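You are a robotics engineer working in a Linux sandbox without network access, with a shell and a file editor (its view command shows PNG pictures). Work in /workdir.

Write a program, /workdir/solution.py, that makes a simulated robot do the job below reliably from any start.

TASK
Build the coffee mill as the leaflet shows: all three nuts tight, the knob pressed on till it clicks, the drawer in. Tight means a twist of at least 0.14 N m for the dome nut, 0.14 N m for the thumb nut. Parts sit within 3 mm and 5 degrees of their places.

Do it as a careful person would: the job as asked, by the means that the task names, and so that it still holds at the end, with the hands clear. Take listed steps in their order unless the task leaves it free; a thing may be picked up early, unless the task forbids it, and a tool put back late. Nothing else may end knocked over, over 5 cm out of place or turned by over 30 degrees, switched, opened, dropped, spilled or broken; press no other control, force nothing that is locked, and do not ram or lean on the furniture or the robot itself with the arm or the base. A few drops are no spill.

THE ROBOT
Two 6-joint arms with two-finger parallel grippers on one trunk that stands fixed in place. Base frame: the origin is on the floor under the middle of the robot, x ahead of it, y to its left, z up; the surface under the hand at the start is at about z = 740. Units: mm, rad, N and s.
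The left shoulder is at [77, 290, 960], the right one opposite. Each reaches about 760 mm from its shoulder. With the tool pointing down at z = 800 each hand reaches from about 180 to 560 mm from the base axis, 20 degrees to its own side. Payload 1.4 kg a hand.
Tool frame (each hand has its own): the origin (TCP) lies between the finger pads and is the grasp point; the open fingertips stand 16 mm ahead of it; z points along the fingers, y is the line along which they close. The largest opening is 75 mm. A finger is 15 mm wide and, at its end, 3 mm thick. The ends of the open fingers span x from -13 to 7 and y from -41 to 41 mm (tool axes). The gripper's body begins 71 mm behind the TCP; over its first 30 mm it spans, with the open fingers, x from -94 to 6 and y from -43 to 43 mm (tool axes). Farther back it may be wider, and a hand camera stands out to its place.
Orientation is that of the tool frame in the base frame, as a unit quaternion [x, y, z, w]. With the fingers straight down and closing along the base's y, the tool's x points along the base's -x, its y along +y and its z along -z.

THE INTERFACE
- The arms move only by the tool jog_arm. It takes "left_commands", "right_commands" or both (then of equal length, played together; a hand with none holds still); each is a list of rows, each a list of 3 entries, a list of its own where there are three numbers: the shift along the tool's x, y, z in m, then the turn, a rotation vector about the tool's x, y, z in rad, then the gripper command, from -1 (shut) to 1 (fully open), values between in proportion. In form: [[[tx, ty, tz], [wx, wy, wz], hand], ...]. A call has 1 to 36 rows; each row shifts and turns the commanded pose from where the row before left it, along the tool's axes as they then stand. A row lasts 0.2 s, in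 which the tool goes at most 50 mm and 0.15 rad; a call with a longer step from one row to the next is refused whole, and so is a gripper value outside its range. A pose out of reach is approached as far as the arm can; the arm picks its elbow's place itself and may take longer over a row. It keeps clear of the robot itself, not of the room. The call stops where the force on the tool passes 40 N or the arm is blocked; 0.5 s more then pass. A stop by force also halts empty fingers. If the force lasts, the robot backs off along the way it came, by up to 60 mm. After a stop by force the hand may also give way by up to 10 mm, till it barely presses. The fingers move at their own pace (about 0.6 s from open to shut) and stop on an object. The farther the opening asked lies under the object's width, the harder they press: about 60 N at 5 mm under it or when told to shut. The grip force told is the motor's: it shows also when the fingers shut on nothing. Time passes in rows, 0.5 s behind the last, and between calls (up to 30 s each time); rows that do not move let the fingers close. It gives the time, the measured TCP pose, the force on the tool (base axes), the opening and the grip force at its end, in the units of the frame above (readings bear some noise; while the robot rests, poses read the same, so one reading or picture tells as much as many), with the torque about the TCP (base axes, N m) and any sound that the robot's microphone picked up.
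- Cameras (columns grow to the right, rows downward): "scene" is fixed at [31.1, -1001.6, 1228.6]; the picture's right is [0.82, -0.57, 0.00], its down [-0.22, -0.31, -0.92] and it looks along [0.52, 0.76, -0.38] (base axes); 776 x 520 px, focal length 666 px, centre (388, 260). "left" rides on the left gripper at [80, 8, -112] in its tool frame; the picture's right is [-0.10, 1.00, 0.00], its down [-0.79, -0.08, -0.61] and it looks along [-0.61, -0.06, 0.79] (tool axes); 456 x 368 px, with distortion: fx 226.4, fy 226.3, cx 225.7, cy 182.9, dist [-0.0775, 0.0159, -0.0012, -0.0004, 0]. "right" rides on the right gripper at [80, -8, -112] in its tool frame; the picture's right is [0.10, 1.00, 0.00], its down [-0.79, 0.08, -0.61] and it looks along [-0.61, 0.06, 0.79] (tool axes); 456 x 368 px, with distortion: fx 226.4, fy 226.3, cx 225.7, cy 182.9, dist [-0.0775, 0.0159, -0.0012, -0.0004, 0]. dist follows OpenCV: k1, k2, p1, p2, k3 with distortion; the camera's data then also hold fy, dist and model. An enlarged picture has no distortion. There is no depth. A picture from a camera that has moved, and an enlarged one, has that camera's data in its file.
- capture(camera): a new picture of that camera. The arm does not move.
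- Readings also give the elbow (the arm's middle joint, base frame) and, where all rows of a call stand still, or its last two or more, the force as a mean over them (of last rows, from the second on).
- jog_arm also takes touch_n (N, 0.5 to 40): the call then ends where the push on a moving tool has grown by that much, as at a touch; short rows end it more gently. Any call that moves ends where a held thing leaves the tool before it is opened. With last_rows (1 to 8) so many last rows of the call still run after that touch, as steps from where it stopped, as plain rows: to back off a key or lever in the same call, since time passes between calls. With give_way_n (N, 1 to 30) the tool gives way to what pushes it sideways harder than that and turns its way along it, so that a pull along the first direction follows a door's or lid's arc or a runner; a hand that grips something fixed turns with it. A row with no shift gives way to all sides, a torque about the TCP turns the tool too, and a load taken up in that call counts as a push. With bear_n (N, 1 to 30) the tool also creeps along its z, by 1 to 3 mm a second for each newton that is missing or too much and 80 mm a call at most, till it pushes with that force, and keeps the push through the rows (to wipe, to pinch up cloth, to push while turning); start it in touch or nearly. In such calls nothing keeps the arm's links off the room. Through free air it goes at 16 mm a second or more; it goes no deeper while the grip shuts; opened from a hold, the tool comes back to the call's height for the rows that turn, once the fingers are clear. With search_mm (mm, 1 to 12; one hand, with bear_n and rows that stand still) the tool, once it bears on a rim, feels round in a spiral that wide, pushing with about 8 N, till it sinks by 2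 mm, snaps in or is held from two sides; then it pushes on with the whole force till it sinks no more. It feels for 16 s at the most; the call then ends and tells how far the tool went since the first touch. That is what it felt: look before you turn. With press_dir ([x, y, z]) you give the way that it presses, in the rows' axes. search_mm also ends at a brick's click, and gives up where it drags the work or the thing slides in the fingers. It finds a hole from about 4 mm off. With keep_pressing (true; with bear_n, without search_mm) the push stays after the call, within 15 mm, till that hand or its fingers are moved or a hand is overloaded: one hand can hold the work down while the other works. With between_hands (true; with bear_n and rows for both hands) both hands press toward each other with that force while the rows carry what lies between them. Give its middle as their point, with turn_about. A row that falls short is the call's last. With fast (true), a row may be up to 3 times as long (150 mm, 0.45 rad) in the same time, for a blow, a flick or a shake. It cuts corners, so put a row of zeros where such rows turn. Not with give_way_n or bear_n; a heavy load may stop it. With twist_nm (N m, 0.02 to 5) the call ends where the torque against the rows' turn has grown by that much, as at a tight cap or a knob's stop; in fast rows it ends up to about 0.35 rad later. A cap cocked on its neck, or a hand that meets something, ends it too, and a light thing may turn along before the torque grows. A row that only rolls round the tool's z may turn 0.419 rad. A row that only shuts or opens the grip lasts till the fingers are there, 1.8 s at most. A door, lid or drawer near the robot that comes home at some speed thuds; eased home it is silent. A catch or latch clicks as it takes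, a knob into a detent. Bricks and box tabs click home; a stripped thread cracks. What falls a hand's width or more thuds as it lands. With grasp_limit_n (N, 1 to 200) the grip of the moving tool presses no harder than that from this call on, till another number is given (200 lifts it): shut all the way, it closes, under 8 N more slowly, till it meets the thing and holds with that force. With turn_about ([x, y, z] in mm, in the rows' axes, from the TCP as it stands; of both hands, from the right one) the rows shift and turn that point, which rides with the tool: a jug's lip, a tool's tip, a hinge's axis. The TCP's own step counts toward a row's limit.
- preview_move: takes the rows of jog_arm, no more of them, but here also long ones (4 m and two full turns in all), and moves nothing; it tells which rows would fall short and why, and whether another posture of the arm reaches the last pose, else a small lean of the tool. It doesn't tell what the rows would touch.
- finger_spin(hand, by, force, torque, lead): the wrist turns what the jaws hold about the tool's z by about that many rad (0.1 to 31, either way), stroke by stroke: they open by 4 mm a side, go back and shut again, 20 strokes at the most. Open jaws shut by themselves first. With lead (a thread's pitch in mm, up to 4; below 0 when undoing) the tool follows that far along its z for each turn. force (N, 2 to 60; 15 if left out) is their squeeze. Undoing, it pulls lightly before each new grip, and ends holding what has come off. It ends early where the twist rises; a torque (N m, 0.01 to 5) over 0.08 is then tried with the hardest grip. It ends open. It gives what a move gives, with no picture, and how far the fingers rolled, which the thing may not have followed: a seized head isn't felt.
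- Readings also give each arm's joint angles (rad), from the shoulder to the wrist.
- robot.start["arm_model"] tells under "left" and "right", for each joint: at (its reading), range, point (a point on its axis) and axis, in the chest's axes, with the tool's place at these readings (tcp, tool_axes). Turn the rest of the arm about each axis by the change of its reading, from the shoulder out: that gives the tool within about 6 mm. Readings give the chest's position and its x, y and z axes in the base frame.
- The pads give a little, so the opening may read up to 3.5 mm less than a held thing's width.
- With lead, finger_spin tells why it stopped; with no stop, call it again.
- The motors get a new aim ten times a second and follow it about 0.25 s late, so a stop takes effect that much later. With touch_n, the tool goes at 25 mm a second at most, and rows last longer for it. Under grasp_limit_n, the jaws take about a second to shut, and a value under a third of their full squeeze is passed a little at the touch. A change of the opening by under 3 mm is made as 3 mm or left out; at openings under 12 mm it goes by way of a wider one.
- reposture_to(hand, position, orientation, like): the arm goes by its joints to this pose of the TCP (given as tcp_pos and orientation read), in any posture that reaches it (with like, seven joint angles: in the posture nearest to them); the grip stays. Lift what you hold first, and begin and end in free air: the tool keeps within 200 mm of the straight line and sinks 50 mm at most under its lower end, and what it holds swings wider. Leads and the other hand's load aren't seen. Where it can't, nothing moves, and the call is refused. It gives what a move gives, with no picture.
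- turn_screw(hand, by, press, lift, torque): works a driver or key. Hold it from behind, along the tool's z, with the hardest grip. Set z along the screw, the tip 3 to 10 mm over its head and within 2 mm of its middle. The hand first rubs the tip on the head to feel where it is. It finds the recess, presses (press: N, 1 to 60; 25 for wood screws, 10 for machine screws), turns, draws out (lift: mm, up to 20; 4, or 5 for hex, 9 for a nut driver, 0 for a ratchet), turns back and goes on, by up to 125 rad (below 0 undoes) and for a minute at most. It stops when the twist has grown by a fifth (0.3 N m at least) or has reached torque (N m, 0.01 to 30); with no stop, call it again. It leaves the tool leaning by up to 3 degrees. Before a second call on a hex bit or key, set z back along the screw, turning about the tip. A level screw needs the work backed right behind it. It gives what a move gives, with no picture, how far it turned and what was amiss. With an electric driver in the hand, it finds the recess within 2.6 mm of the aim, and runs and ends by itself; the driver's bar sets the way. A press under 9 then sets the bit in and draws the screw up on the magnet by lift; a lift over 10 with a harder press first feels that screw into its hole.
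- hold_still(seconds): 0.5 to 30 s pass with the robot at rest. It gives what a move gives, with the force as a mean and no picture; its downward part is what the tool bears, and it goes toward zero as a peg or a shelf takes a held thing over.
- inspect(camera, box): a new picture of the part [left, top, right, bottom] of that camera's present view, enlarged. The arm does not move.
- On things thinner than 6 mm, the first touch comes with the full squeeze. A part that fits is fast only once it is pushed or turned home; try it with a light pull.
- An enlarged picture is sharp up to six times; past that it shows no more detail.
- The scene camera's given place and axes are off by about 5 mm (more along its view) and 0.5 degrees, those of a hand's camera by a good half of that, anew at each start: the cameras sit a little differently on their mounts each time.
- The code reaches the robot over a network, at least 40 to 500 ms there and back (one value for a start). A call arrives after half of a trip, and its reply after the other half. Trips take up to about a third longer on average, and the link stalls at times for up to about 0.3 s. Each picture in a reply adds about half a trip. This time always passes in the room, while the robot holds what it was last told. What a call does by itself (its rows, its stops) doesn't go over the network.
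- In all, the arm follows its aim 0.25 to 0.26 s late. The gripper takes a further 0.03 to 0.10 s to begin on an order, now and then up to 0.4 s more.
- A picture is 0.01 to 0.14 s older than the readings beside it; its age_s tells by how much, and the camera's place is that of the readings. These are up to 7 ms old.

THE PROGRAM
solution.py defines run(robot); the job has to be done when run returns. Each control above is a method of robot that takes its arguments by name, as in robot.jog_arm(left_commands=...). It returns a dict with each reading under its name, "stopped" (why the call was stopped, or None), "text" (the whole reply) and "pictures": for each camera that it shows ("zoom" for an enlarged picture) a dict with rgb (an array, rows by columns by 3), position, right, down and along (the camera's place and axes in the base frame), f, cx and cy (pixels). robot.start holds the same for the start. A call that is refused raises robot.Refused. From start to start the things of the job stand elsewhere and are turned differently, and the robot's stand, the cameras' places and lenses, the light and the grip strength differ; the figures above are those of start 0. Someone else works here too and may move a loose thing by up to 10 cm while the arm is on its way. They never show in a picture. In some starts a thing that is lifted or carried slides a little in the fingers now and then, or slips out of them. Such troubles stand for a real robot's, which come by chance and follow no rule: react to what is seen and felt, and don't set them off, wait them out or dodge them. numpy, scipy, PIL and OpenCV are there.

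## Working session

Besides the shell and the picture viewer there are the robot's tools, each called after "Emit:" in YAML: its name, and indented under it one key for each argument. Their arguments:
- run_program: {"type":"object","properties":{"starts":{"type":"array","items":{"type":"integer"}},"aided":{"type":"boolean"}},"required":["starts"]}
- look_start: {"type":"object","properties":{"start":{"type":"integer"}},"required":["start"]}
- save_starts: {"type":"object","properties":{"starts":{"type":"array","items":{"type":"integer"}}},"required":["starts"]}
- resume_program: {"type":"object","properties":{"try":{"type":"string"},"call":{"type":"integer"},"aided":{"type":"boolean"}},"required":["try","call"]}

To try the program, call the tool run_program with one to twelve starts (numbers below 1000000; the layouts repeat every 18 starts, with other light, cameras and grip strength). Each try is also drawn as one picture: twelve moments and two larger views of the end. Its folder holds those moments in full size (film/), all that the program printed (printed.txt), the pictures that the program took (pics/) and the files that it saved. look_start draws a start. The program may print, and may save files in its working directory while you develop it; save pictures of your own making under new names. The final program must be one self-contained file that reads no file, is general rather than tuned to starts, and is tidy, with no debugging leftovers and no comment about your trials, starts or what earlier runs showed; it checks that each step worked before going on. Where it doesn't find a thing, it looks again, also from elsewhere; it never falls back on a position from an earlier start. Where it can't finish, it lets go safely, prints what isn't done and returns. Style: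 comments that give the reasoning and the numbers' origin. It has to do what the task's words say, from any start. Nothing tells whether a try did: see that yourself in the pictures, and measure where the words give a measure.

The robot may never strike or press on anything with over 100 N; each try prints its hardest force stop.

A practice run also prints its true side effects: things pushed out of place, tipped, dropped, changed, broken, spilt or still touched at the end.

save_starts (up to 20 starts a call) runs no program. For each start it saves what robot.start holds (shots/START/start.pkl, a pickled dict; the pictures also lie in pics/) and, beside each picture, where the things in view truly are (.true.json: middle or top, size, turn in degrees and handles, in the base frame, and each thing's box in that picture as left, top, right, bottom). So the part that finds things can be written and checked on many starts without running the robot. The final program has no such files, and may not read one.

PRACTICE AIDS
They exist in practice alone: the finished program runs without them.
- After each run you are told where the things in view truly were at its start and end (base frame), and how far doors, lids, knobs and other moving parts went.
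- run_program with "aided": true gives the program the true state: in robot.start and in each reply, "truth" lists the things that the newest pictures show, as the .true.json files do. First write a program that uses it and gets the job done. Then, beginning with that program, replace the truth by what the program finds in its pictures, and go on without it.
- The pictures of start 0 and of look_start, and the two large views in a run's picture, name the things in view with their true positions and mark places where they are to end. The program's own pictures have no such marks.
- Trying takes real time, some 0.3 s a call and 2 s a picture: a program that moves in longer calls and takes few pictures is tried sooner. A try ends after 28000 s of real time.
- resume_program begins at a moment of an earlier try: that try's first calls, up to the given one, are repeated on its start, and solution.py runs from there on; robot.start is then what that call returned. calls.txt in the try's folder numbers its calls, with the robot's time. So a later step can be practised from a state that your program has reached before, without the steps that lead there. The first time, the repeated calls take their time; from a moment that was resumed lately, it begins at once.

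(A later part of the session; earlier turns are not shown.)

Emit:
run_program:
  starts: [12,7,16]
  aided: true

```text
start 12: the program ran to its end; ended at 4 s after 14 calls; force stops 0; side effects: none; picture: runs/003_start12/film.png
truly, at the start (base frame, mm): mill box middle [552.0, -41.0, 792.0], turned 14.0 degrees; burr spindle middle [314.0, 52.0, 749.0], turned -89.0 degrees; ring burr middle [383.0, 237.0, 756.0], turned 90.0 degrees; mill hopper middle [548.0, 456.0, 771.0], turned -99.0 degrees; hopper lid middle [344.0, 369.0, 748.0], turned 48.0 degrees; spacer sleeve middle [290.0, 153.0, 746.0], turned -62.0 degrees; grind setting ring middle [516.0, 135.0, 744.0], turned -162.0 degrees; mill crank middle [230.0, -144.0, 752.0], turned -69.0 degrees; grounds drawer middle [443.0, -254.0, 760.0], turned 79.0 degrees; thumb nut middle [401.0, 125.0, 746.0], turned 65.0 degrees; thumb nut middle [481.0, 260.0, 746.0], turned 37.0 degrees; dome nut middle [319.0, -311.0, 749.0], turned -150.0 degrees; crank knob middle [293.0, -7.0, 753.0], turned -63.0 degrees
truly, at the end (base frame, mm): mill box middle [552.0, -41.0, 792.0], turned 14.0 degrees; burr spindle middle [314.0, 52.0, 749.0], turned -89.0 degrees; ring burr middle [383.0, 237.0, 756.0], turned 90.0 degrees; mill hopper middle [548.0, 456.0, 771.0], turned -99.0 degrees; hopper lid middle [344.0, 369.0, 748.0], turned 48.0 degrees; spacer sleeve middle [290.0, 153.0, 746.0], turned -62.0 degrees; grind setting ring middle [516.0, 135.0, 744.0], turned -162.0 degrees; mill crank middle [230.0, -144.0, 752.0], turned -69.0 degrees; grounds drawer middle [443.0, -254.0, 760.0], turned 79.0 degrees; thumb nut middle [401.0, 125.0, 746.0], turned 65.0 degrees;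 thumb nut middle [481.0, 260.0, 746.0], turned 37.0 degrees; dome nut middle [319.0, -311.0, 749.0], turned -150.0 degrees; crank knob middle [293.0, -7.0, 753.0], turned -63.0 degrees
{'position': array([  86.6,  975.7, 1270.9]), 'right': array([-0.8993, -0.4373,  0.    ]), 'down': array([-0.1729,  0.3556, -0.9185]), 'along': array([ 0.4016, -0.826 , -0.3954]), 'f': 707.6, 'cx': 388.0, 'cy': 260.0, 'age_s': 0.016}
mill box 3.97 times; it has an f, cx and cy of its own 2.2384278774261475
burr spindle 4.81 times; it has an f, cx and cy of its own 1.1762588024139404
ring burr 6.05 times; it has an f, cx and cy of its own 1.110044240951538
mill hopper 2.83 times; it has an f, cx and cy of its own 1.1432156562805176
hopper lid 5.65 times; it has an f, cx and cy of its own 1.0606982707977295
spacer sleeve 6.05 times; it has an f, cx and cy of its own 1.274568796157837
grind setting ring 6.05 times; it has an f, cx and cy of its own 1.236731767654419
mill crank 6.05 times; it has an f, cx and cy of its own 1.2691974639892578
grounds drawer 5.78 times; it has an f, cx and cy of its own 1.374330997467041
thumb nut 6.05 times; it has an f, cx and cy of its own 1.5525496006011963
thumb nut 6.05 times; it has an f, cx and cy of its own 1.4185335636138916
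dome nut 6.05 times; it has an f, cx and cy of its own 1.2042717933654785
crank knob 6.05 times; it has an f, cx and cy of its own 1.025991678237915
1.144456148147583 time: 4.0
left_tcp_pos: [272.3, 191.5, 1031.5]
left_orientation: [0.004, 1.0, -0.004, -0.001]
left_wrist_force: [-1.4, 1.8, -1.9]
left_wrist_torque: [-0.05, 0.01, -0.03]
left_grip_width: 75.0
left_grasp_force: 0.0
left_joint angles: [0.396, 0.04, 0.0, 1.58, 1.522, 1.562, 0.387]
left_elbow: [88.0, 288.0, 1224.0]
left hand out of reach, approached as far as the arm can: row 1 (row 1: joint 4 at its end (1 is at the shoulder); short by 6.0 mm and 0.0 rad)
right_tcp_pos: [267.8, -40.0, 994.8]
right_orientation: [-0.009, 1.0, 0.005, -0.004]
right_wrist_force: [0.0, 1.0, -0.2]
right_wrist_torque: [0.01, 0.0, -0.01]
right_grip_width: 75.0
right_grasp_force: 0.0
right_joint angles: [0.798, 0.351, 0.0, 1.353, 1.435, 1.559, 0.78]
right_elbow: [137.1, -220.9, 1207.9]
left joints allow a turn about the tool's z of: [2.269, -1.396]
chest position: [0.1, 0.1, 960.1]
chest axes: [[1.0, 0.0, 0.0], [0.0, 1.0, 0.0], [0.0, 0.0, 1.0]] []

start 7: the program ran to its end; ended at 3 s after 14 calls; force stops 0; side effects: none; picture: runs/003_start7/film.png
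truly, at the start (base frame, mm): mill box middle [542.0, 114.0, 792.0], turned -156.0 degrees; burr spindle middle [321.0, 416.0, 749.0], turned 124.0 degrees; ring burr middle [317.0, 269.0, 756.0], turned 11.0 degrees; mill hopper middle [566.0, 450.0, 771.0], turned 81.0 degrees; hopper lid middle [363.0, 526.0, 748.0], turned 166.0 degrees; spacer sleeve middle [488.0, 302.0, 746.0], turned 36.0 degrees; grind setting ring middle [374.0, -39.0, 744.0], turned 65.0 degrees; mill crank middle [412.0, -155.0, 752.0], turned 141.0 degrees; grounds drawer middle [569.0, -87.0, 760.0], turned -93.0 degrees; thumb nut middle [382.0, 119.0, 746.0], turned 59.0 degrees; thumb nut middle [337.0, 132.0, 746.0], turned 69.0 degrees; dome nut middle [302.0, -209.0, 749.0], turned 65.0 degrees; crank knob middle [389.0, -268.0, 753.0], turned 171.0 degrees
truly, at the end (base frame, mm): mill box middle [542.0, 114.0, 792.0], turned -156.0 degrees; burr spindle middle [321.0, 416.0, 749.0], turned 124.0 degrees; ring burr middle [317.0, 269.0, 756.0], turned 11.0 degrees; mill hopper middle [566.0, 450.0, 771.0], turned 81.0 degrees; hopper lid middle [363.0, 526.0, 748.0], turned 166.0 degrees; spacer sleeve middle [488.0, 302.0, 746.0], turned 36.0 degrees; grind setting ring middle [374.0, -39.0, 744.0], turned 65.0 degrees; mill crank middle [412.0, -155.0, 752.0], turned 141.0 degrees; grounds drawer middle [569.0, -87.0, 760.0], turned -93.0 degrees; thumb nut middle [382.0, 119.0, 746.0], turned 59.0 degrees; thumb nut middle [337.0, 132.0, 746.0], turned 69.0 degrees; dome nut middle [302.0, -209.0, 749.0], turned 65.0 degrees; crank knob middle [389.0, -268.0, 753.0], turned 171.0 degrees
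{'position': array([  85.2,  853.4, 1558.1]), 'right': array([-0.852 , -0.5235,  0.    ]), 'down': array([-0.3643,  0.5928, -0.7182]), 'along': array([ 0.376 , -0.612 , -0.6958]), 'f': 575.0, 'cx': 388.0, 'cy': 260.0, 'age_s': 0.086}
mill box 4.68 times; it has an f, cx and cy of its own 2.2661187648773193
burr spindle 5.10 times; it has an f, cx and cy of its own 0.9791250228881836
ring burr 6.05 times; it has an f, cx and cy of its own 1.0163445472717285
mill hopper 4.16 times; it has an f, cx and cy of its own 0.9252724647521973
hopper lid 6.05 times; it has an f, cx and cy of its own 0.8803532123565674
spacer sleeve 6.05 times; it has an f, cx and cy of its own 0.873504638671875
grind setting ring 6.05 times; it has an f, cx and cy of its own 1.1594607830047607
mill crank 6.05 times; it has an f, cx and cy of its own 1.2265679836273193
grounds drawer 6.05 times; it has an f, cx and cy of its own 1.174053430557251
thumb nut 6.05 times; it has an f, cx and cy of its own 1.2081398963928223
thumb nut 6.05 times; it has an f, cx and cy of its own 1.4358611106872559
dome nut 6.05 times; it has an f, cx and cy of its own 1.4415168762207031
crank knob 6.05 times; it has an f, cx and cy of its own 1.0942788124084473
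0.865246057510376 time: 2.9
left_tcp_pos: [316.0, 237.9, 1008.8]
left_orientation: [0.004, 1.0, 0.005, -0.002]
left_wrist_force: [-2.0, 0.1, -1.7]
left_wrist_torque: [0.05, -0.04, 0.01]
left_grip_width: 75.1
left_grasp_force: 0.1
left_joint angles: [0.211, 0.141, 0.0, 1.56, 1.447, 1.581, 0.202]
left_elbow: [115.9, 287.8, 1221.0]
right_tcp_pos: [263.4, -71.0, 994.2]
right_orientation: [-0.01, 1.0, -0.001, 0.003]
right_wrist_force: [-1.1, 0.5, -0.5]
right_wrist_torque: [0.0, 0.02, 0.02]
right_grip_width: 75.1
right_grasp_force: 0.0
right_joint angles: [0.752, 0.251, 0.0, 1.485, 1.403, 1.576, 0.731]
right_elbow: [122.1, -241.9, 1215.9]
left joints allow a turn about the tool's z of: [2.443, -1.92]
chest position: [0.1, -0.2, 959.9]
chest axes: [[1.0, 0.0, 0.0], [0.0, 1.0, 0.0], [0.0, 0.0, 1.0]] []

start 16: the program ran to its end; ended at 4 s after 14 calls; force stops 0; side effects: none; picture: runs/003_start16/film.png
truly, at the start (base frame, mm): mill box middle [577.0, 100.0, 792.0], turned 33.0 degrees; burr spindle middle [483.0, 558.0, 749.0], turned 94.0 degrees; ring burr middle [457.0, 369.0, 756.0], turned 1.0 degrees; mill hopper middle [676.0, 346.0, 771.0], turned -88.0 degrees; hopper lid middle [330.0, 482.0, 748.0], turned 140.0 degrees; spacer sleeve middle [273.0, 278.0, 746.0], turned 26.0 degrees; grind setting ring middle [334.0, 155.0, 744.0], turned 67.0 degrees; mill crank middle [353.0, 345.0, 752.0], turned 75.0 degrees; grounds drawer middle [446.0, -158.0, 760.0], turned 29.0 degrees; thumb nut middle [416.0, 167.0, 746.0], turned 137.0 degrees; thumb nut middle [366.0, 47.0, 746.0], turned 96.0 degrees; dome nut middle [480.0, 262.0, 749.0], turned -174.0 degrees; crank knob middle [300.0, -110.0, 753.0], turned 169.0 degrees
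truly, at the end (base frame, mm): mill box middle [577.0, 100.0, 792.0], turned 33.0 degrees; burr spindle middle [483.0, 558.0, 749.0], turned 94.0 degrees; ring burr middle [457.0, 369.0, 756.0], turned 1.0 degrees; mill hopper middle [676.0, 346.0, 771.0], turned -88.0 degrees; hopper lid middle [330.0, 482.0, 748.0], turned 140.0 degrees; spacer sleeve middle [273.0, 278.0, 746.0], turned 26.0 degrees; grind setting ring middle [334.0, 155.0, 744.0], turned 67.0 degrees; mill crank middle [353.0, 345.0, 752.0], turned 75.0 degrees; grounds drawer middle [446.0, -158.0, 760.0], turned 29.0 degrees; thumb nut middle [416.0, 167.0, 746.0], turned 137.0 degrees; thumb nut middle [366.0, 47.0, 746.0], turned 96.0 degrees; dome nut middle [480.0, 262.0, 749.0], turned -174.0 degrees; crank knob middle [300.0, -110.0, 753.0], turned 169.0 degrees
{'position': array([ 101. ,  -15.4, 1891.2]), 'right': array([ 0.259 , -0.9659,  0.    ]), 'down': array([-0.908 , -0.2435, -0.3408]), 'along': array([ 0.3292,  0.0883, -0.9401]), 'f': 608.2, 'cx': 388.0, 'cy': 260.0, 'age_s': 0.046}
mill box 4.56 times; it has an f, cx and cy of its own 2.3639793395996094
burr spindle 6.05 times; it has an f, cx and cy of its own 1.2550580501556396
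ring burr 6.05 times; it has an f, cx and cy of its own 1.1536383628845215
mill hopper 5.15 times; it has an f, cx and cy of its own 1.068235158920288
hopper lid 6.05 times; it has an f, cx and cy of its own 1.1221551895141602
spacer sleeve 6.05 times; it has an f, cx and cy of its own 1.0780611038208008
grind setting ring 6.05 times; it has an f, cx and cy of its own 1.175628900527954
mill crank 6.05 times; it has an f, cx and cy of its own 1.145021915435791
grounds drawer 5.71 times; it has an f, cx and cy of its own 1.0441467761993408
thumb nut 6.05 times; it has an f, cx and cy of its own 1.3588922023773193
thumb nut 6.05 times; it has an f, cx and cy of its own 1.4777944087982178
dome nut 6.05 times; it has an f, cx and cy of its own 1.3271598815917969
crank knob 6.05 times; it has an f, cx and cy of its own 1.080761432647705
1.243114709854126 time: 4.1
left_tcp_pos: [215.3, 509.8, 1007.5]
left_orientation: [-0.007, 1.0, 0.01, -0.001]
left_wrist_force: [-0.5, -0.7, -1.1]
left_wrist_torque: [0.01, -0.04, -0.01]
left_grip_width: 74.9
left_grasp_force: 0.0
left_joint angles: [-0.803, 0.061, 0.0, 1.653, 1.415, 1.585, -0.789]
left_elbow: [85.0, 326.0, 1224.1]
right_tcp_pos: [267.5, -31.2, 995.2]
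right_orientation: [-0.01, 1.0, 0.005, -0.005]
right_wrist_force: [-0.4, -0.1, -0.2]
right_wrist_torque: [-0.03, 0.0, 0.01]
right_grip_width: 74.9
right_grasp_force: 0.0
right_joint angles: [0.813, 0.38, 0.0, 1.312, 1.449, 1.557, 0.792]
right_elbow: [141.0, -213.8, 1205.1]
left joints allow a turn about the tool's z of: [1.222, -2.967]
chest position: [-0.1, 0.2, 959.9]
chest axes: [[1.0, 0.0, 0.0], [0.0, 1.0, 0.0], [0.0, 0.0, 1.0]] []
```

```bash
cd /workdir; ls runs; cat runs/*start12/printed.txt runs/*start12/calls.txt
```

```text
002_start0
003_start12
003_start16
003_start7
{'position': array([  86.6,  975.7, 1270.9]), 'right': array([-0.8993, -0.4373,  0.    ]), 'down': array([-0.1729,  0.3556, -0.9185]), 'along': array([ 0.4016, -0.826 , -0.3954]), 'f': 707.6, 'cx': 388.0, 'cy': 260.0, 'age_s': 0.016}
mill box 3.97 times; it has an f, cx and cy of its own 2.2384278774261475
burr spindle 4.81 times; it has an f, cx and cy of its own 1.1762588024139404
ring burr 6.05 times; it has an f, cx and cy of its own 1.110044240951538
mill hopper 2.83 times; it has an f, cx and cy of its own 1.1432156562805176
hopper lid 5.65 times; it has an f, cx and cy of its own 1.0606982707977295
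spacer sleeve 6.05 times; it has an f, cx and cy of its own 1.274568796157837
grind setting ring 6.05 times; it has an f, cx and cy of its own 1.236731767654419
mill crank 6.05 times; it has an f, cx and cy of its own 1.2691974639892578
grounds drawer 5.78 times; it has an f, cx and cy of its own 1.374330997467041
thumb nut 6.05 times; it has an f, cx and cy of its own 1.5525496006011963
thumb nut 6.05 times; it has an f, cx and cy of its own 1.4185335636138916
dome nut 6.05 times; it has an f, cx and cy of its own 1.2042717933654785
crank knob 6.05 times; it has an f, cx and cy of its own 1.025991678237915
1.144456148147583 time: 4.0
left_tcp_pos: [272.3, 191.5, 1031.5]
left_orientation: [0.004, 1.0, -0.004, -0.001]
left_wrist_force: [-1.4, 1.8, -1.9]
left_wrist_torque: [-0.05, 0.01, -0.03]
left_grip_width: 75.0
left_grasp_force: 0.0
left_joint angles: [0.396, 0.04, 0.0, 1.58, 1.522, 1.562, 0.387]
left_elbow: [88.0, 288.0, 1224.0]
left hand out of reach, approached as far as the arm can: row 1 (row 1: joint 4 at its end (1 is at the shoulder); short by 6.0 mm and 0.0 rad)
right_tcp_pos: [267.8, -40.0, 994.8]
right_orientation: [-0.009, 1.0, 0.005, -0.004]
right_wrist_force: [0.0, 1.0, -0.2]
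right_wrist_torque: [0.01, 0.0, -0.01]
right_grip_width: 75.0
right_grasp_force: 0.0
right_joint angles: [0.798, 0.351, 0.0, 1.353, 1.435, 1.559, 0.78]
right_elbow: [137.1, -220.9, 1207.9]
left joints allow a turn about the tool's z of: [2.269, -1.396]
chest position: [0.1, 0.1, 960.1]
chest axes: [[1.0, 0.0, 0.0], [0.0, 1.0, 0.0], [0.0, 0.0, 1.0]] []
1 0.1 s inspect
2 0.4 s inspect
3 0.6 s inspect
4 0.8 s inspect
5 1.1 s inspect
6 1.3 s inspect
7 1.6 s inspect
8 1.8 s inspect
9 2.0 s inspect
10 2.3 s inspect
11 2.5 s inspect
12 2.8 s inspect
13 3.0 s inspect
14 4.0 s jog_arm
```

```bash
mkdir -p /workdir/dev; cd /workdir; cat > dev/mont.py <<'E'
import sys
from PIL import Image, ImageDraw
def montage(files,out,cols=4,size=400,label=True):
    ims=[Image.open(f).convert('RGB') if isinstance(f,str) else Image.fromarray(f) for f in files]
    ims=[im.resize((int(im.width*size/max(im.size)),int(im.height*size/max(im.size))),Image.LANCZOS) for im in ims]
    w=max(i.width for i in ims); h=max(i.height for i in ims)
    rows=(len(ims)+cols-1)//cols
    M=Image.new('RGB',(w*cols,h*rows))
    for k,im in enumerate(ims):
        if label and isinstance(files[k],str): ImageDraw.Draw(im).text((3,3),files[k].split('/')[-1][:-4],fill=(255,255,0))
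        M.paste(im,((k%cols)*w,(k//cols)*h))
    M.save(out)
if __name__=='__main__':
    montage(sys.argv[4:],sys.argv[1],int(sys.argv[2]),int(sys.argv[3]))
E
python3 dev/mont.py /tmp/m0.png 4 450 runs/003_start12/pics/0{01,02,03,04,05,06,07,08,09,10,12,13}_zoom.png;python3 dev/mont.py /tmp/m1.png 4 450 runs/003_start7/pics/0{01,02,03,04,08,09}_zoom.png runs/003_start16/pics/0{01,02,04,08,09,13}_zoom.png
```

```text
(no output)
```

View /tmp/m0.png

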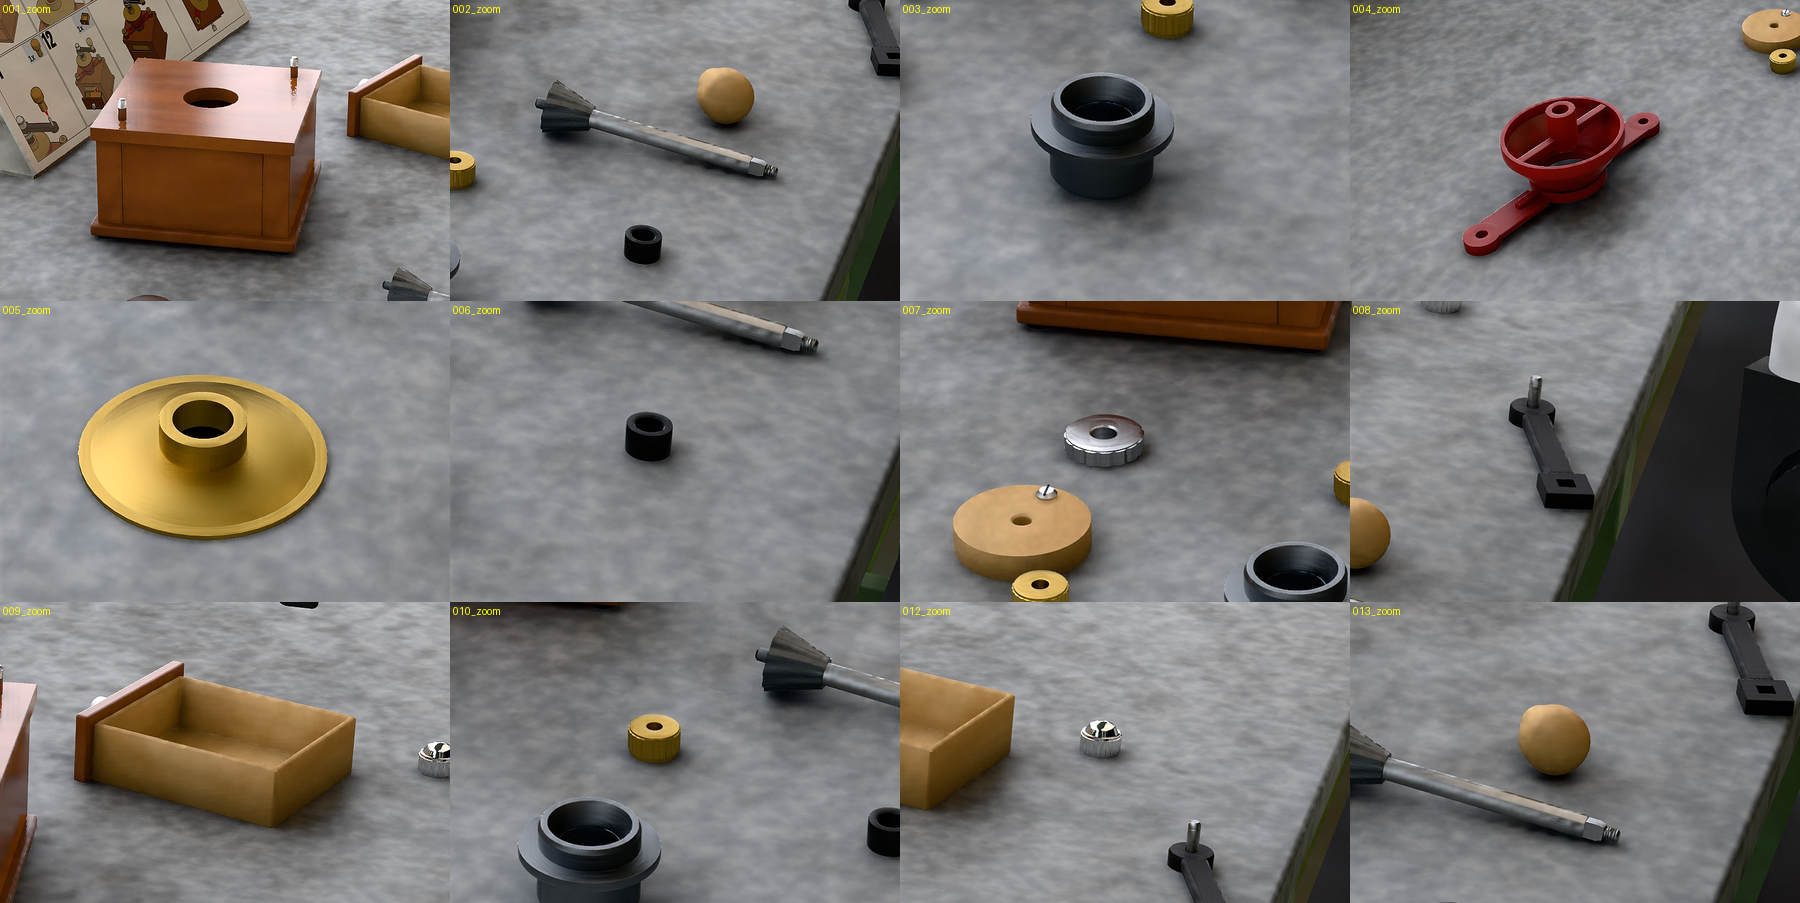

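View /tmp/m1.png

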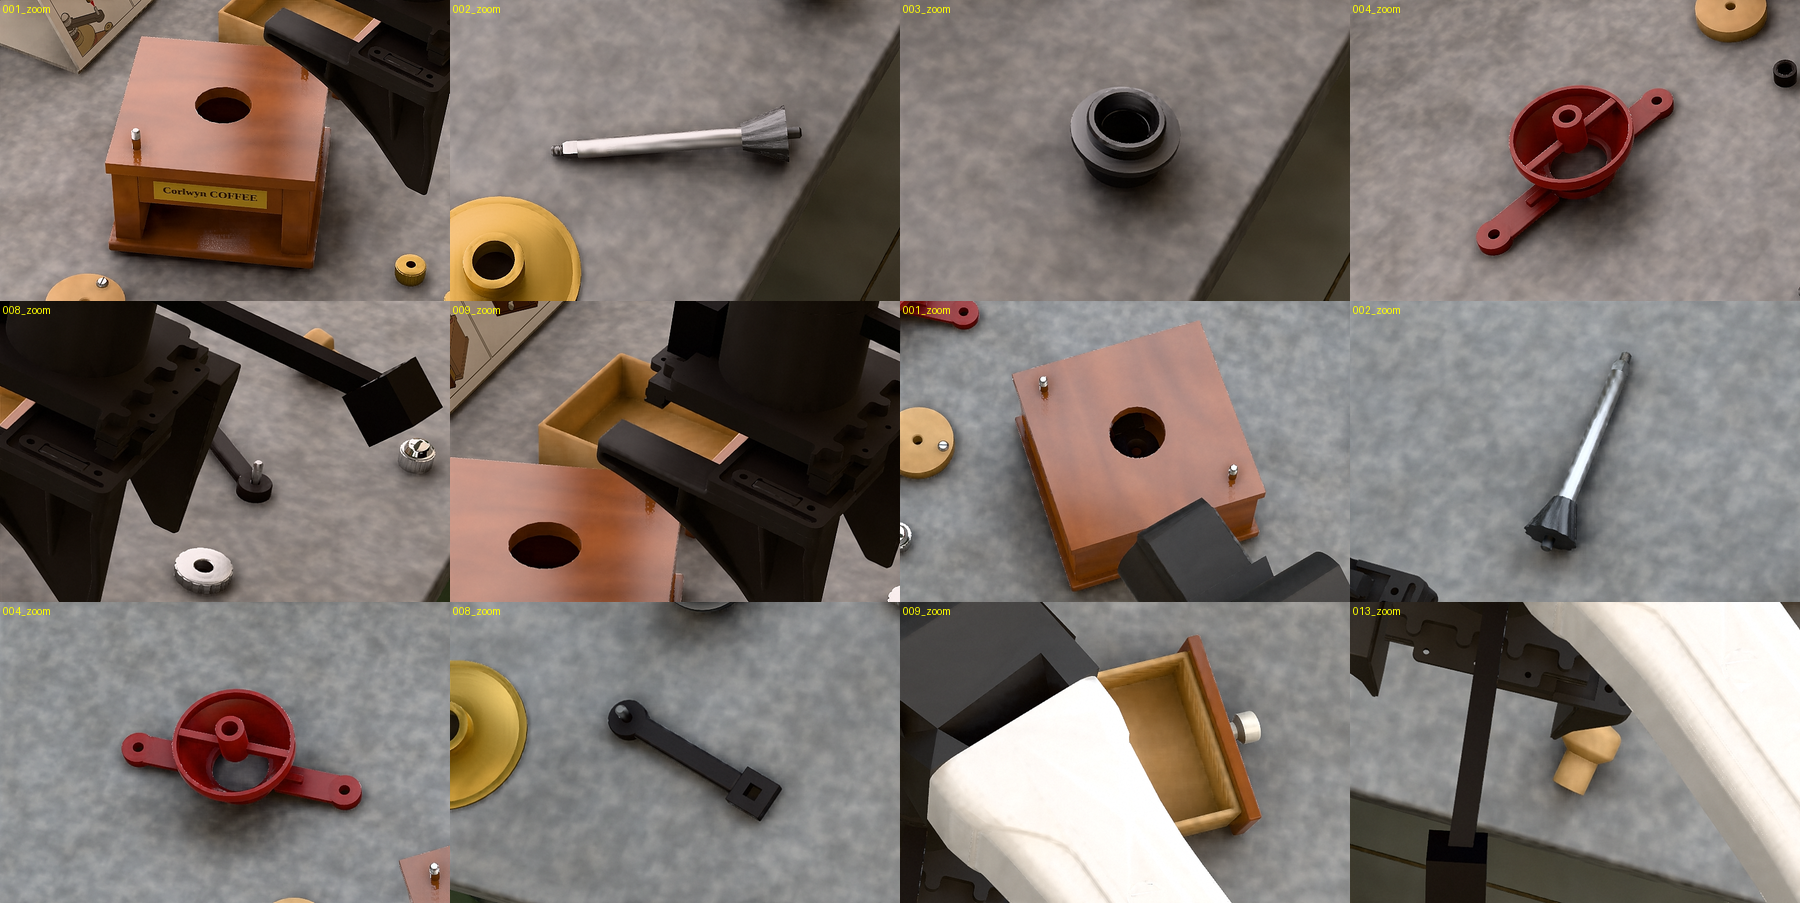

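```bash
cd /workdir; cat > dev/lib0.py <<'E'
import numpy as np, pickle, time
from scipy.spatial.transform import Rotation as Rot
def rv(v): return Rot.from_rotvec(v).as_matrix()
def lg(R): return Rot.from_matrix(R).as_rotvec()
def T(R,p):
    M=np.eye(4); M[:3,:3]=R; M[:3,3]=p; return M
def pose(r,h): return T(Rot.from_quat(r[h+'_orientation']).as_matrix(),r[h+'_tcp_pos'])
DOWN=np.diag([-1.,1,-1])
def ori(yaw,tilt=0,roll=0):
    "fingers lean by tilt towards heading yaw; camera on the near side; then roll about tool z"
    return rv([0,0,yaw])@rv([0,-tilt,0])@DOWN@rv([0,0,roll])
def rows_between(A,B,g,step=30,turn=0.12):
    d=B[:3,3]-A[:3,3]; w=lg(A[:3,:3].T@B[:3,:3])
    n=max(1,int(np.ceil(max(np.linalg.norm(d)/step,np.linalg.norm(w)/turn))))
    rows=[]
    for i in range(n):
        R=A[:3,:3]@rv(w*i/n)
        rows.append([(R.T@d/n/1000).tolist(),(w/n).tolist(),g])
    return rows
class Bot:
    def __init__(s,robot):
        s.r=robot; s.last=robot.start; s.log=[]; s.g={'left':1,'right':1}
    def pose(s,h): return pose(s.last,h)
    def jog(s,h,rows,**k):
        for i in range(0,len(rows),36):
            r=s.r.jog_arm(**{h+'_commands':rows[i:i+36]},**k); s.last=r
            s.log.append(('jog',h,rows[i:i+36],k,r))
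            if r['stopped']: break
        return r
    def go(s,h,B,**k):
        return s.jog(h,rows_between(s.pose(h),B,s.g[h],k.pop('step',30)),**k)
    def pic(s,c,box=None):
        r=s.r.capture(camera=c) if box is None else s.r.inspect(camera=c,box=box)
        p=list(r['pictures'].values())[0]
        s.log.append(('pic',c,box,p,s.last,{k:v for k,v in r.items() if k!='pictures'}))
        return p
    def save(s): pickle.dump((s.r.start,s.log),open('log.pkl','wb'))
E
cat > solution.py <<'E'
import sys,os; sys.path.insert(0,'/workdir/dev')
from lib0 import *
np.set_printoptions(precision=1,suppress=True,linewidth=200)
def run(robot):
    print(os.getcwd())
    b=Bot(robot); h='left'
    f=open('out.txt','w')
    def show(tag,ref):
        P=b.pose(h); r=b.last
        print(tag,P[:3,3]-ref[:3,3],np.degrees(lg(P[:3,:3]@ref[:3,:3].T)),r[h+'_wrist_force'],r[h+'_wrist_torque'],r['time'],r['stopped'],file=f)
    B=T(ori(-0.5),[420,120,880])
    b.go(h,B); show('go',B)
    for i in range(3):
        b.jog(h,[[[0,0,0],[0,0,0],1]]); show('zero',B)
    for i in range(3):
        b.go(h,B); show('again',B)
    for ax in range(3):
        for sg in (1,-1):
            for i in range(8):
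                d=np.zeros(3); d[ax]=sg*1e-3
                b.jog(h,[[(b.pose(h)[:3,:3].T@d).tolist(),[0,0,0],1]]); show(f'ax{ax} {sg}',B)
    for sg in (1,-1):
        for i in range(5):
            b.jog(h,[[[0,0,0],[0,0,sg*0.0175],1]]); show(f'roll {sg}',B)
    print(robot.preview_move(left_commands=[[[-0.3,0,0],[0,0,0],1]])['text'],file=f)
    r=robot.capture(camera='left'); print({k:v for k,v in r.items() if k!='pictures'},{k:v for k,v in r['pictures']['left'].items() if k!='rgb'},file=f)
    r=robot.inspect(camera='left',box=[150,100,300,250]); print(r['text'],{k:(v if k!='rgb' else v.shape) for k,v in r['pictures']['zoom'].items()},file=f)
    r=robot.inspect(camera='left',box=[0,0,456,368]); print(r['text'],{k:(v if k!='rgb' else v.shape) for k,v in r['pictures']['zoom'].items()},file=f)
    r=robot.inspect(camera='left',box=[0,0,100,100]); print(r['text'],{k:(v if k!='rgb' else v.shape) for k,v in r['pictures']['zoom'].items()},file=f)
    print([m for m in dir(robot) if m[0]!='_'],file=f)
    b.save()
E
```

```text
(no output)
```

Emit:
run_program:
  starts: [0]

```text
start 0: the program ran to its end; ended at 60 s after 70 calls; force stops 0; side effects: none; picture: runs/004_start0/film.png
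truly, at the start (base frame, mm): mill box middle [538.0, -79.0, 792.0], turned 91.0 degrees; burr spindle middle [494.0, 228.0, 749.0], turned 84.0 degrees; ring burr middle [378.0, -178.0, 756.0], turned -130.0 degrees; mill hopper middle [742.0, 231.0, 771.0], turned -108.0 degrees; hopper lid middle [589.0, 326.0, 748.0], turned -144.0 degrees; spacer sleeve middle [373.0, -48.0, 746.0], turned 115.0 degrees; grind setting ring middle [360.0, 52.0, 744.0], turned -106.0 degrees; mill crank middle [493.0, -565.0, 752.0], turned -64.0 degrees; grounds drawer middle [481.0, -337.0, 760.0], turned -61.0 degrees; thumb nut middle [490.0, 122.0, 746.0], turned 54.0 degrees; thumb nut middle [660.0, -145.0, 746.0], turned -100.0 degrees; dome nut middle [629.0, -285.0, 749.0], turned -88.0 degrees; crank knob middle [323.0, -331.0, 753.0], turned -163.0 degrees
truly, at the end (base frame, mm): mill box middle [538.0, -79.0, 792.0], turned 91.0 degrees; burr spindle middle [494.0, 228.0, 749.0], turned 84.0 degrees; ring burr middle [378.0, -178.0, 756.0], turned -130.0 degrees; mill hopper middle [742.0, 231.0, 771.0], turned -108.0 degrees; hopper lid middle [589.0, 326.0, 748.0], turned -144.0 degrees; spacer sleeve middle [373.0, -48.0, 746.0], turned 115.0 degrees; grind setting ring middle [360.0, 52.0, 744.0], turned -106.0 degrees; mill crank middle [493.0, -565.0, 752.0], turned -64.0 degrees; grounds drawer middle [481.0, -337.0, 760.0], turned -61.0 degrees; thumb nut middle [490.0, 122.0, 746.0], turned 54.0 degrees; thumb nut middle [660.0, -145.0, 746.0], turned -100.0 degrees; dome nut middle [629.0, -285.0, 749.0], turned -88.0 degrees; crank knob middle [323.0, -331.0, 753.0], turned -163.0 degrees
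/workdir/runs/004_start0
```

```bash
cd /workdir; ls runs/004*; cat runs/004*/out.txt
```

```text
calls.txt
film
film.png
log.pkl
out.txt
pics
printed.txt
solution.py
go [-9.  -0.9  4.5] [-0.2  1.1  1.7] [-3.1, 1.8, -0.8] [-0.01, 0.06, 0.02] 1.9 None
zero [-7.5 -0.4  5.1] [-0.4  0.9  0.5] [-2.7, 1.6, -0.2] [-0.02, 0.03, 0.04] 2.7 None
zero [-7.4 -0.4  5.2] [-0.3  0.8  0.5] [-3.0, 1.1, -0.7] [-0.04, 0.02, 0.0] 3.6 None
zero [-7.3 -0.4  5.2] [-0.3  0.8  0.5] [-2.8, 1.8, -1.0] [0.0, 0.07, 0.01] 4.5 None
again [-0.8  0.6  1.6] [-0.2  0.1  0.2] [-3.4, 1.3, -0.3] [-0.04, 0.06, 0.04] 5.4 None
again [ 0.7 -0.1  0.6] [-0.3 -0.2 -0.1] [-4.1, 2.0, -0.5] [-0.01, 0.06, -0.02] 6.3 None
again [ 2.  -0.4  0.2] [-0.1 -0.4 -0.1] [-2.1, 0.9, 0.2] [0.0, 0.01, 0.04] 7.2 None
ax0 1 [ 3.4 -0.4 -1.1] [ 0.1 -0.6 -0.1] [-3.5, 1.1, -0.1] [-0.03, 0.04, -0.01] 8.0 None
ax0 1 [ 5.6 -1.3 -1.8] [-0.1 -0.7 -0.1] [-3.0, 2.2, 0.0] [-0.05, 0.01, 0.01] 8.9 None
ax0 1 [ 5.7 -1.3 -1.8] [-0.1 -0.8 -0.1] [-2.9, 1.4, 0.3] [0.0, 0.01, 0.03] 9.8 None
ax0 1 [ 8.5 -2.7 -1.3] [-0.3 -1.1 -0.1] [-3.3, 1.2, 0.5] [-0.03, 0.0, 0.01] 10.7 None
ax0 1 [ 9.8 -3.3 -1.6] [-0.3 -1.2 -0.1] [-2.6, 1.3, 0.0] [-0.02, -0.04, 0.01] 11.6 None
ax0 1 [11.9 -4.4 -1.1] [-0.4 -1.4 -0.1] [-3.9, 1.7, -0.3] [-0.05, -0.02, 0.06] 12.4 None
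ax0 1 [13.3 -4.5 -1.6] [-0.4 -1.4 -0.1] [-3.9, 1.9, -0.4] [-0.07, 0.02, 0.01] 13.3 None
ax0 1 [13.6 -5.1 -2.1] [-0.2 -1.4 -0.1] [-4.6, 2.4, 0.0] [-0.06, -0.01, 0.01] 14.2 None
ax0 -1 [13.8 -5.1 -2.1] [-0.2 -1.4 -0.1] [-2.3, 1.5, 0.6] [-0.02, 0.0, 0.01] 15.2 None
ax0 -1 [13.9 -5.2 -2.1] [-0.4 -1.4 -0.1] [-1.8, 0.3, -0.5] [-0.04, 0.01, 0.03] 16.1 None
ax0 -1 [14.  -5.2 -2.1] [-0.4 -1.4 -0.1] [-0.4, -0.5, 0.6] [-0.05, 0.0, 0.03] 17.0 None
ax0 -1 [14.  -5.1 -2.1] [-0.4 -1.4 -0.1] [0.7, -0.3, 1.4] [-0.07, 0.01, 0.03] 17.9 None
ax0 -1 [12.2 -4.1 -3.7] [-0.1 -1.  -0.1] [1.4, -0.8, 0.3] [-0.02, 0.02, 0.05] 18.8 None
ax0 -1 [11.4 -4.  -4.4] [-0.1 -0.8 -0.1] [0.2, -0.5, -0.1] [-0.06, 0.03, 0.02] 19.8 None
ax0 -1 [10.1 -3.5 -5.5] [ 0.1 -0.6 -0.1] [1.1, -0.3, 0.3] [-0.01, 0.03, -0.01] 20.6 None
ax0 -1 [ 8.5 -3.3 -6.5] [ 0.2 -0.3 -0.2] [1.1, -1.1, 0.8] [-0.03, 0.04, 0.02] 21.5 None
ax1 1 [ 6.2 -1.8 -8.8] [ 0.4  0.1 -0.2] [2.2, -1.2, 0.6] [-0.02, 0.04, 0.0] 22.4 None
ax1 1 [ 6.4 -1.4 -8.9] [ 0.4  0.1 -0.1] [2.8, -1.7, 0.5] [-0.01, 0.06, 0.03] 23.3 None
ax1 1 [ 5.7 -0.6 -9.9] [ 0.6  0.3 -0.1] [2.0, -1.3, 0.4] [0.0, 0.03, 0.02] 24.2 None
ax1 1 [  4.9   0.  -10.7] [ 0.6  0.6 -0.1] [2.3, -1.8, -0.6] [0.0, 0.0, 0.03] 25.1 None
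ax1 1 [  4.7   0.3 -11.2] [ 0.6  0.6 -0.1] [2.1, -1.1, 0.4] [0.0, 0.03, 0.04] 26.0 None
ax1 1 [  5.2   0.8 -11.3] [ 0.6  0.4 -0.2] [2.7, -0.5, -0.2] [-0.03, 0.02, 0.05] 26.9 None
ax1 1 [  5.1   1.6 -11.3] [ 0.6  0.4 -0.2] [2.6, -2.0, 0.5] [-0.03, 0.03, 0.04] 27.8 None
ax1 1 [  4.4   3.4 -12.5] [ 0.8  0.9 -0.2] [2.5, -2.4, 0.6] [0.01, 0.05, -0.02] 28.7 None
ax1 -1 [  4.3   4.  -13.2] [ 0.8  0.9 -0.2] [2.8, -0.9, -0.5] [-0.03, 0.03, 0.02] 29.6 None
ax1 -1 [  4.3   4.  -13.1] [ 0.8  0.9 -0.2] [3.2, -0.8, -0.4] [0.01, 0.02, 0.06] 30.5 None
ax1 -1 [  4.1   3.9 -13.1] [ 0.8  0.9 -0.2] [0.8, -0.3, -0.5] [-0.01, 0.01, 0.02] 31.4 None
ax1 -1 [  3.8   3.2 -13.1] [ 0.8  0.9 -0.3] [1.2, -0.9, -1.2] [0.0, 0.05, 0.02] 32.2 None
ax1 -1 [  3.3   2.6 -13.2] [ 0.8  0.9 -0.3] [-0.7, 0.3, -0.2] [-0.05, 0.01, 0.03] 33.1 None
ax1 -1 [  3.5   2.6 -13.2] [ 0.8  0.9 -0.3] [-0.3, -0.3, -0.8] [0.0, 0.03, -0.01] 34.0 None
ax1 -1 [  3.3   2.2 -13.2] [ 0.8  0.9 -0.3] [-0.6, 0.3, -1.6] [0.01, 0.01, 0.02] 34.9 None
ax1 -1 [  3.2   1.9 -13.1] [ 0.8  0.9 -0.4] [-1.1, -0.2, -0.7] [0.01, 0.01, -0.02] 35.8 None
ax2 1 [  3.2   1.8 -13. ] [ 0.8  0.9 -0.4] [-0.4, -0.4, -1.2] [-0.05, 0.05, -0.02] 36.6 None
ax2 1 [  3.2   1.9 -12.9] [ 0.8  0.9 -0.4] [-1.4, 0.3, -0.2] [-0.02, 0.0, 0.06] 37.5 None
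ax2 1 [  3.1   1.8 -12.7] [ 0.8  0.9 -0.4] [-1.2, 0.4, -0.5] [-0.01, 0.0, 0.02] 38.4 None
ax2 1 [  3.2   1.7 -12.6] [ 0.8  0.9 -0.4] [-0.5, 0.2, -2.0] [-0.05, 0.02, 0.0] 39.3 None
ax2 1 [  3.7   1.3 -11.9] [ 0.8  0.7 -0.4] [-0.7, 0.8, -0.5] [-0.03, 0.0, 0.02] 40.2 None
ax2 1 [  5.1   0.3 -10.5] [ 0.7  0.4 -0.4] [-0.5, 0.7, -0.4] [-0.03, -0.05, 0.04] 41.0 None
ax2 1 [  4.6   0.5 -10. ] [ 0.6  0.6 -0.4] [-0.1, 0.8, -0.9] [-0.05, -0.03, 0.03] 41.9 None
ax2 1 [ 4.7  1.  -8.6] [ 0.7  0.5 -0.4] [-1.8, 1.2, -1.5] [-0.04, 0.03, 0.0] 42.8 None
ax2 -1 [ 4.5  0.9 -8.4] [ 0.9  0.6 -0.4] [-0.7, 0.5, -1.0] [-0.05, -0.01, -0.02] 43.7 None
ax2 -1 [ 4.8  1.  -8.5] [ 0.7  0.5 -0.4] [-0.2, -0.3, -1.1] [-0.07, 0.02, 0.01] 44.6 None
ax2 -1 [ 5.   1.  -8.4] [ 0.7  0.4 -0.4] [0.1, 0.8, -0.9] [-0.02, 0.04, -0.03] 45.5 None
ax2 -1 [ 5.   0.7 -8.4] [ 0.7  0.4 -0.4] [1.1, -0.2, 0.0] [-0.07, 0.01, -0.01] 46.3 None
ax2 -1 [ 5.2  0.5 -8.5] [ 0.7  0.4 -0.4] [1.3, -0.5, -0.7] [0.0, 0.02, 0.02] 47.2 None
ax2 -1 [ 5.2  0.6 -8.5] [ 0.7  0.4 -0.4] [1.0, 0.4, 0.7] [-0.02, 0.0, -0.02] 48.1 None
ax2 -1 [ 5.2  0.5 -8.6] [ 0.7  0.3 -0.4] [1.2, -0.4, -0.6] [-0.05, 0.02, 0.0] 49.0 None
ax2 -1 [ 5.2  0.5 -8.6] [ 0.7  0.3 -0.4] [0.9, -0.2, -0.1] [-0.01, 0.05, -0.02] 49.9 None
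roll 1 [ 6.5  0.2 -8.8] [ 0.5  0.1 -0.5] [1.5, -1.5, -0.1] [0.02, 0.04, 0.04] 50.8 None
roll 1 [ 6.5  0.3 -8.9] [ 0.5  0.1 -1.4] [0.4, -0.6, -1.3] [-0.02, 0.03, -0.02] 51.6 None
roll 1 [ 6.7  0.6 -8.9] [ 0.4  0.1 -2.2] [1.2, 0.0, -0.8] [-0.02, 0.03, 0.02] 52.5 None
roll 1 [ 7.   1.  -8.9] [ 0.4  0.2 -3. ] [0.6, -1.2, 0.0] [-0.01, 0.04, 0.04] 53.4 None
roll 1 [ 7.1  1.1 -8.8] [ 0.4  0.2 -4.1] [0.7, 0.1, -0.5] [0.02, 0.05, 0.04] 54.3 None
roll -1 [ 7.   0.9 -8.9] [ 0.5  0.2 -4.3] [1.5, -0.8, -0.4] [-0.01, 0.01, -0.01] 55.2 None
roll -1 [ 7.   1.  -8.9] [ 0.5  0.2 -4.3] [1.2, 0.4, 0.3] [-0.02, -0.02, -0.03] 56.1 None
roll -1 [ 6.8  0.8 -8.9] [ 0.5  0.2 -3.5] [1.0, -1.1, -1.0] [0.02, 0.03, -0.03] 57.0 None
roll -1 [ 6.7  0.8 -8.9] [ 0.5  0.1 -2.7] [1.1, -0.7, 0.8] [-0.01, 0.04, 0.01] 57.8 None
roll -1 [ 6.3  0.1 -8.7] [ 0.5  0.1 -1.6] [0.2, -0.4, 0.5] [-0.03, 0.01, -0.01] 58.7 None
left hand would fall short: row 1 (row 1: joint 4 at its end (1 is at the shoulder); short by 242.0 mm and 0.0 rad; no clear posture reaches the last pose from here)
{'stopped': None, 'text': 'taken', 'taken': ''} {'position': array([361.2, 165.1, 982.9]), 'right': array([0.6, 0.8, 0. ]), 'down': array([ 0.6, -0.5,  0.6]), 'along': array([ 0.5, -0.3, -0.8]), 'f': 226.4, 'cx': 225.7, 'cy': 182.9, 'fy': 226.3, 'dist': array([-0.1,  0. , -0. , -0. ,  0. ]), 'model': 'radial', 'age_s': 0.083}
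2.44 times; it has an f, cx and cy of its own {'position': array([361.2, 165.1, 982.9]), 'right': array([0.6, 0.8, 0. ]), 'down': array([ 0.6, -0.5,  0.6]), 'along': array([ 0.5, -0.3, -0.8]), 'f': 552.5, 'cx': 229.6, 'cy': 205.7, 'age_s': 0.087, 'rgb': (373, 456, 3)}
0.91 times; it has an f, cx and cy of its own {'position': array([361.2, 165.1, 982.9]), 'right': array([0.6, 0.8, 0. ]), 'down': array([ 0.6, -0.5,  0.6]), 'along': array([ 0.5, -0.3, -0.8]), 'f': 205.0, 'cx': 225.1, 'cy': 184.0, 'age_s': 0.105, 'rgb': (373, 456, 3)}
3.25 times; it has an f, cx and cy of its own {'position': array([361.2, 165.1, 982.9]), 'right': array([0.6, 0.8, 0. ]), 'down': array([ 0.6, -0.5,  0.6]), 'along': array([ 0.5, -0.3, -0.8]), 'f': 736.5, 'cx': 836.8, 'cy': 650.6, 'age_s': 0.109, 'rgb': (373, 456, 3)}
['Refused', 'start']
```

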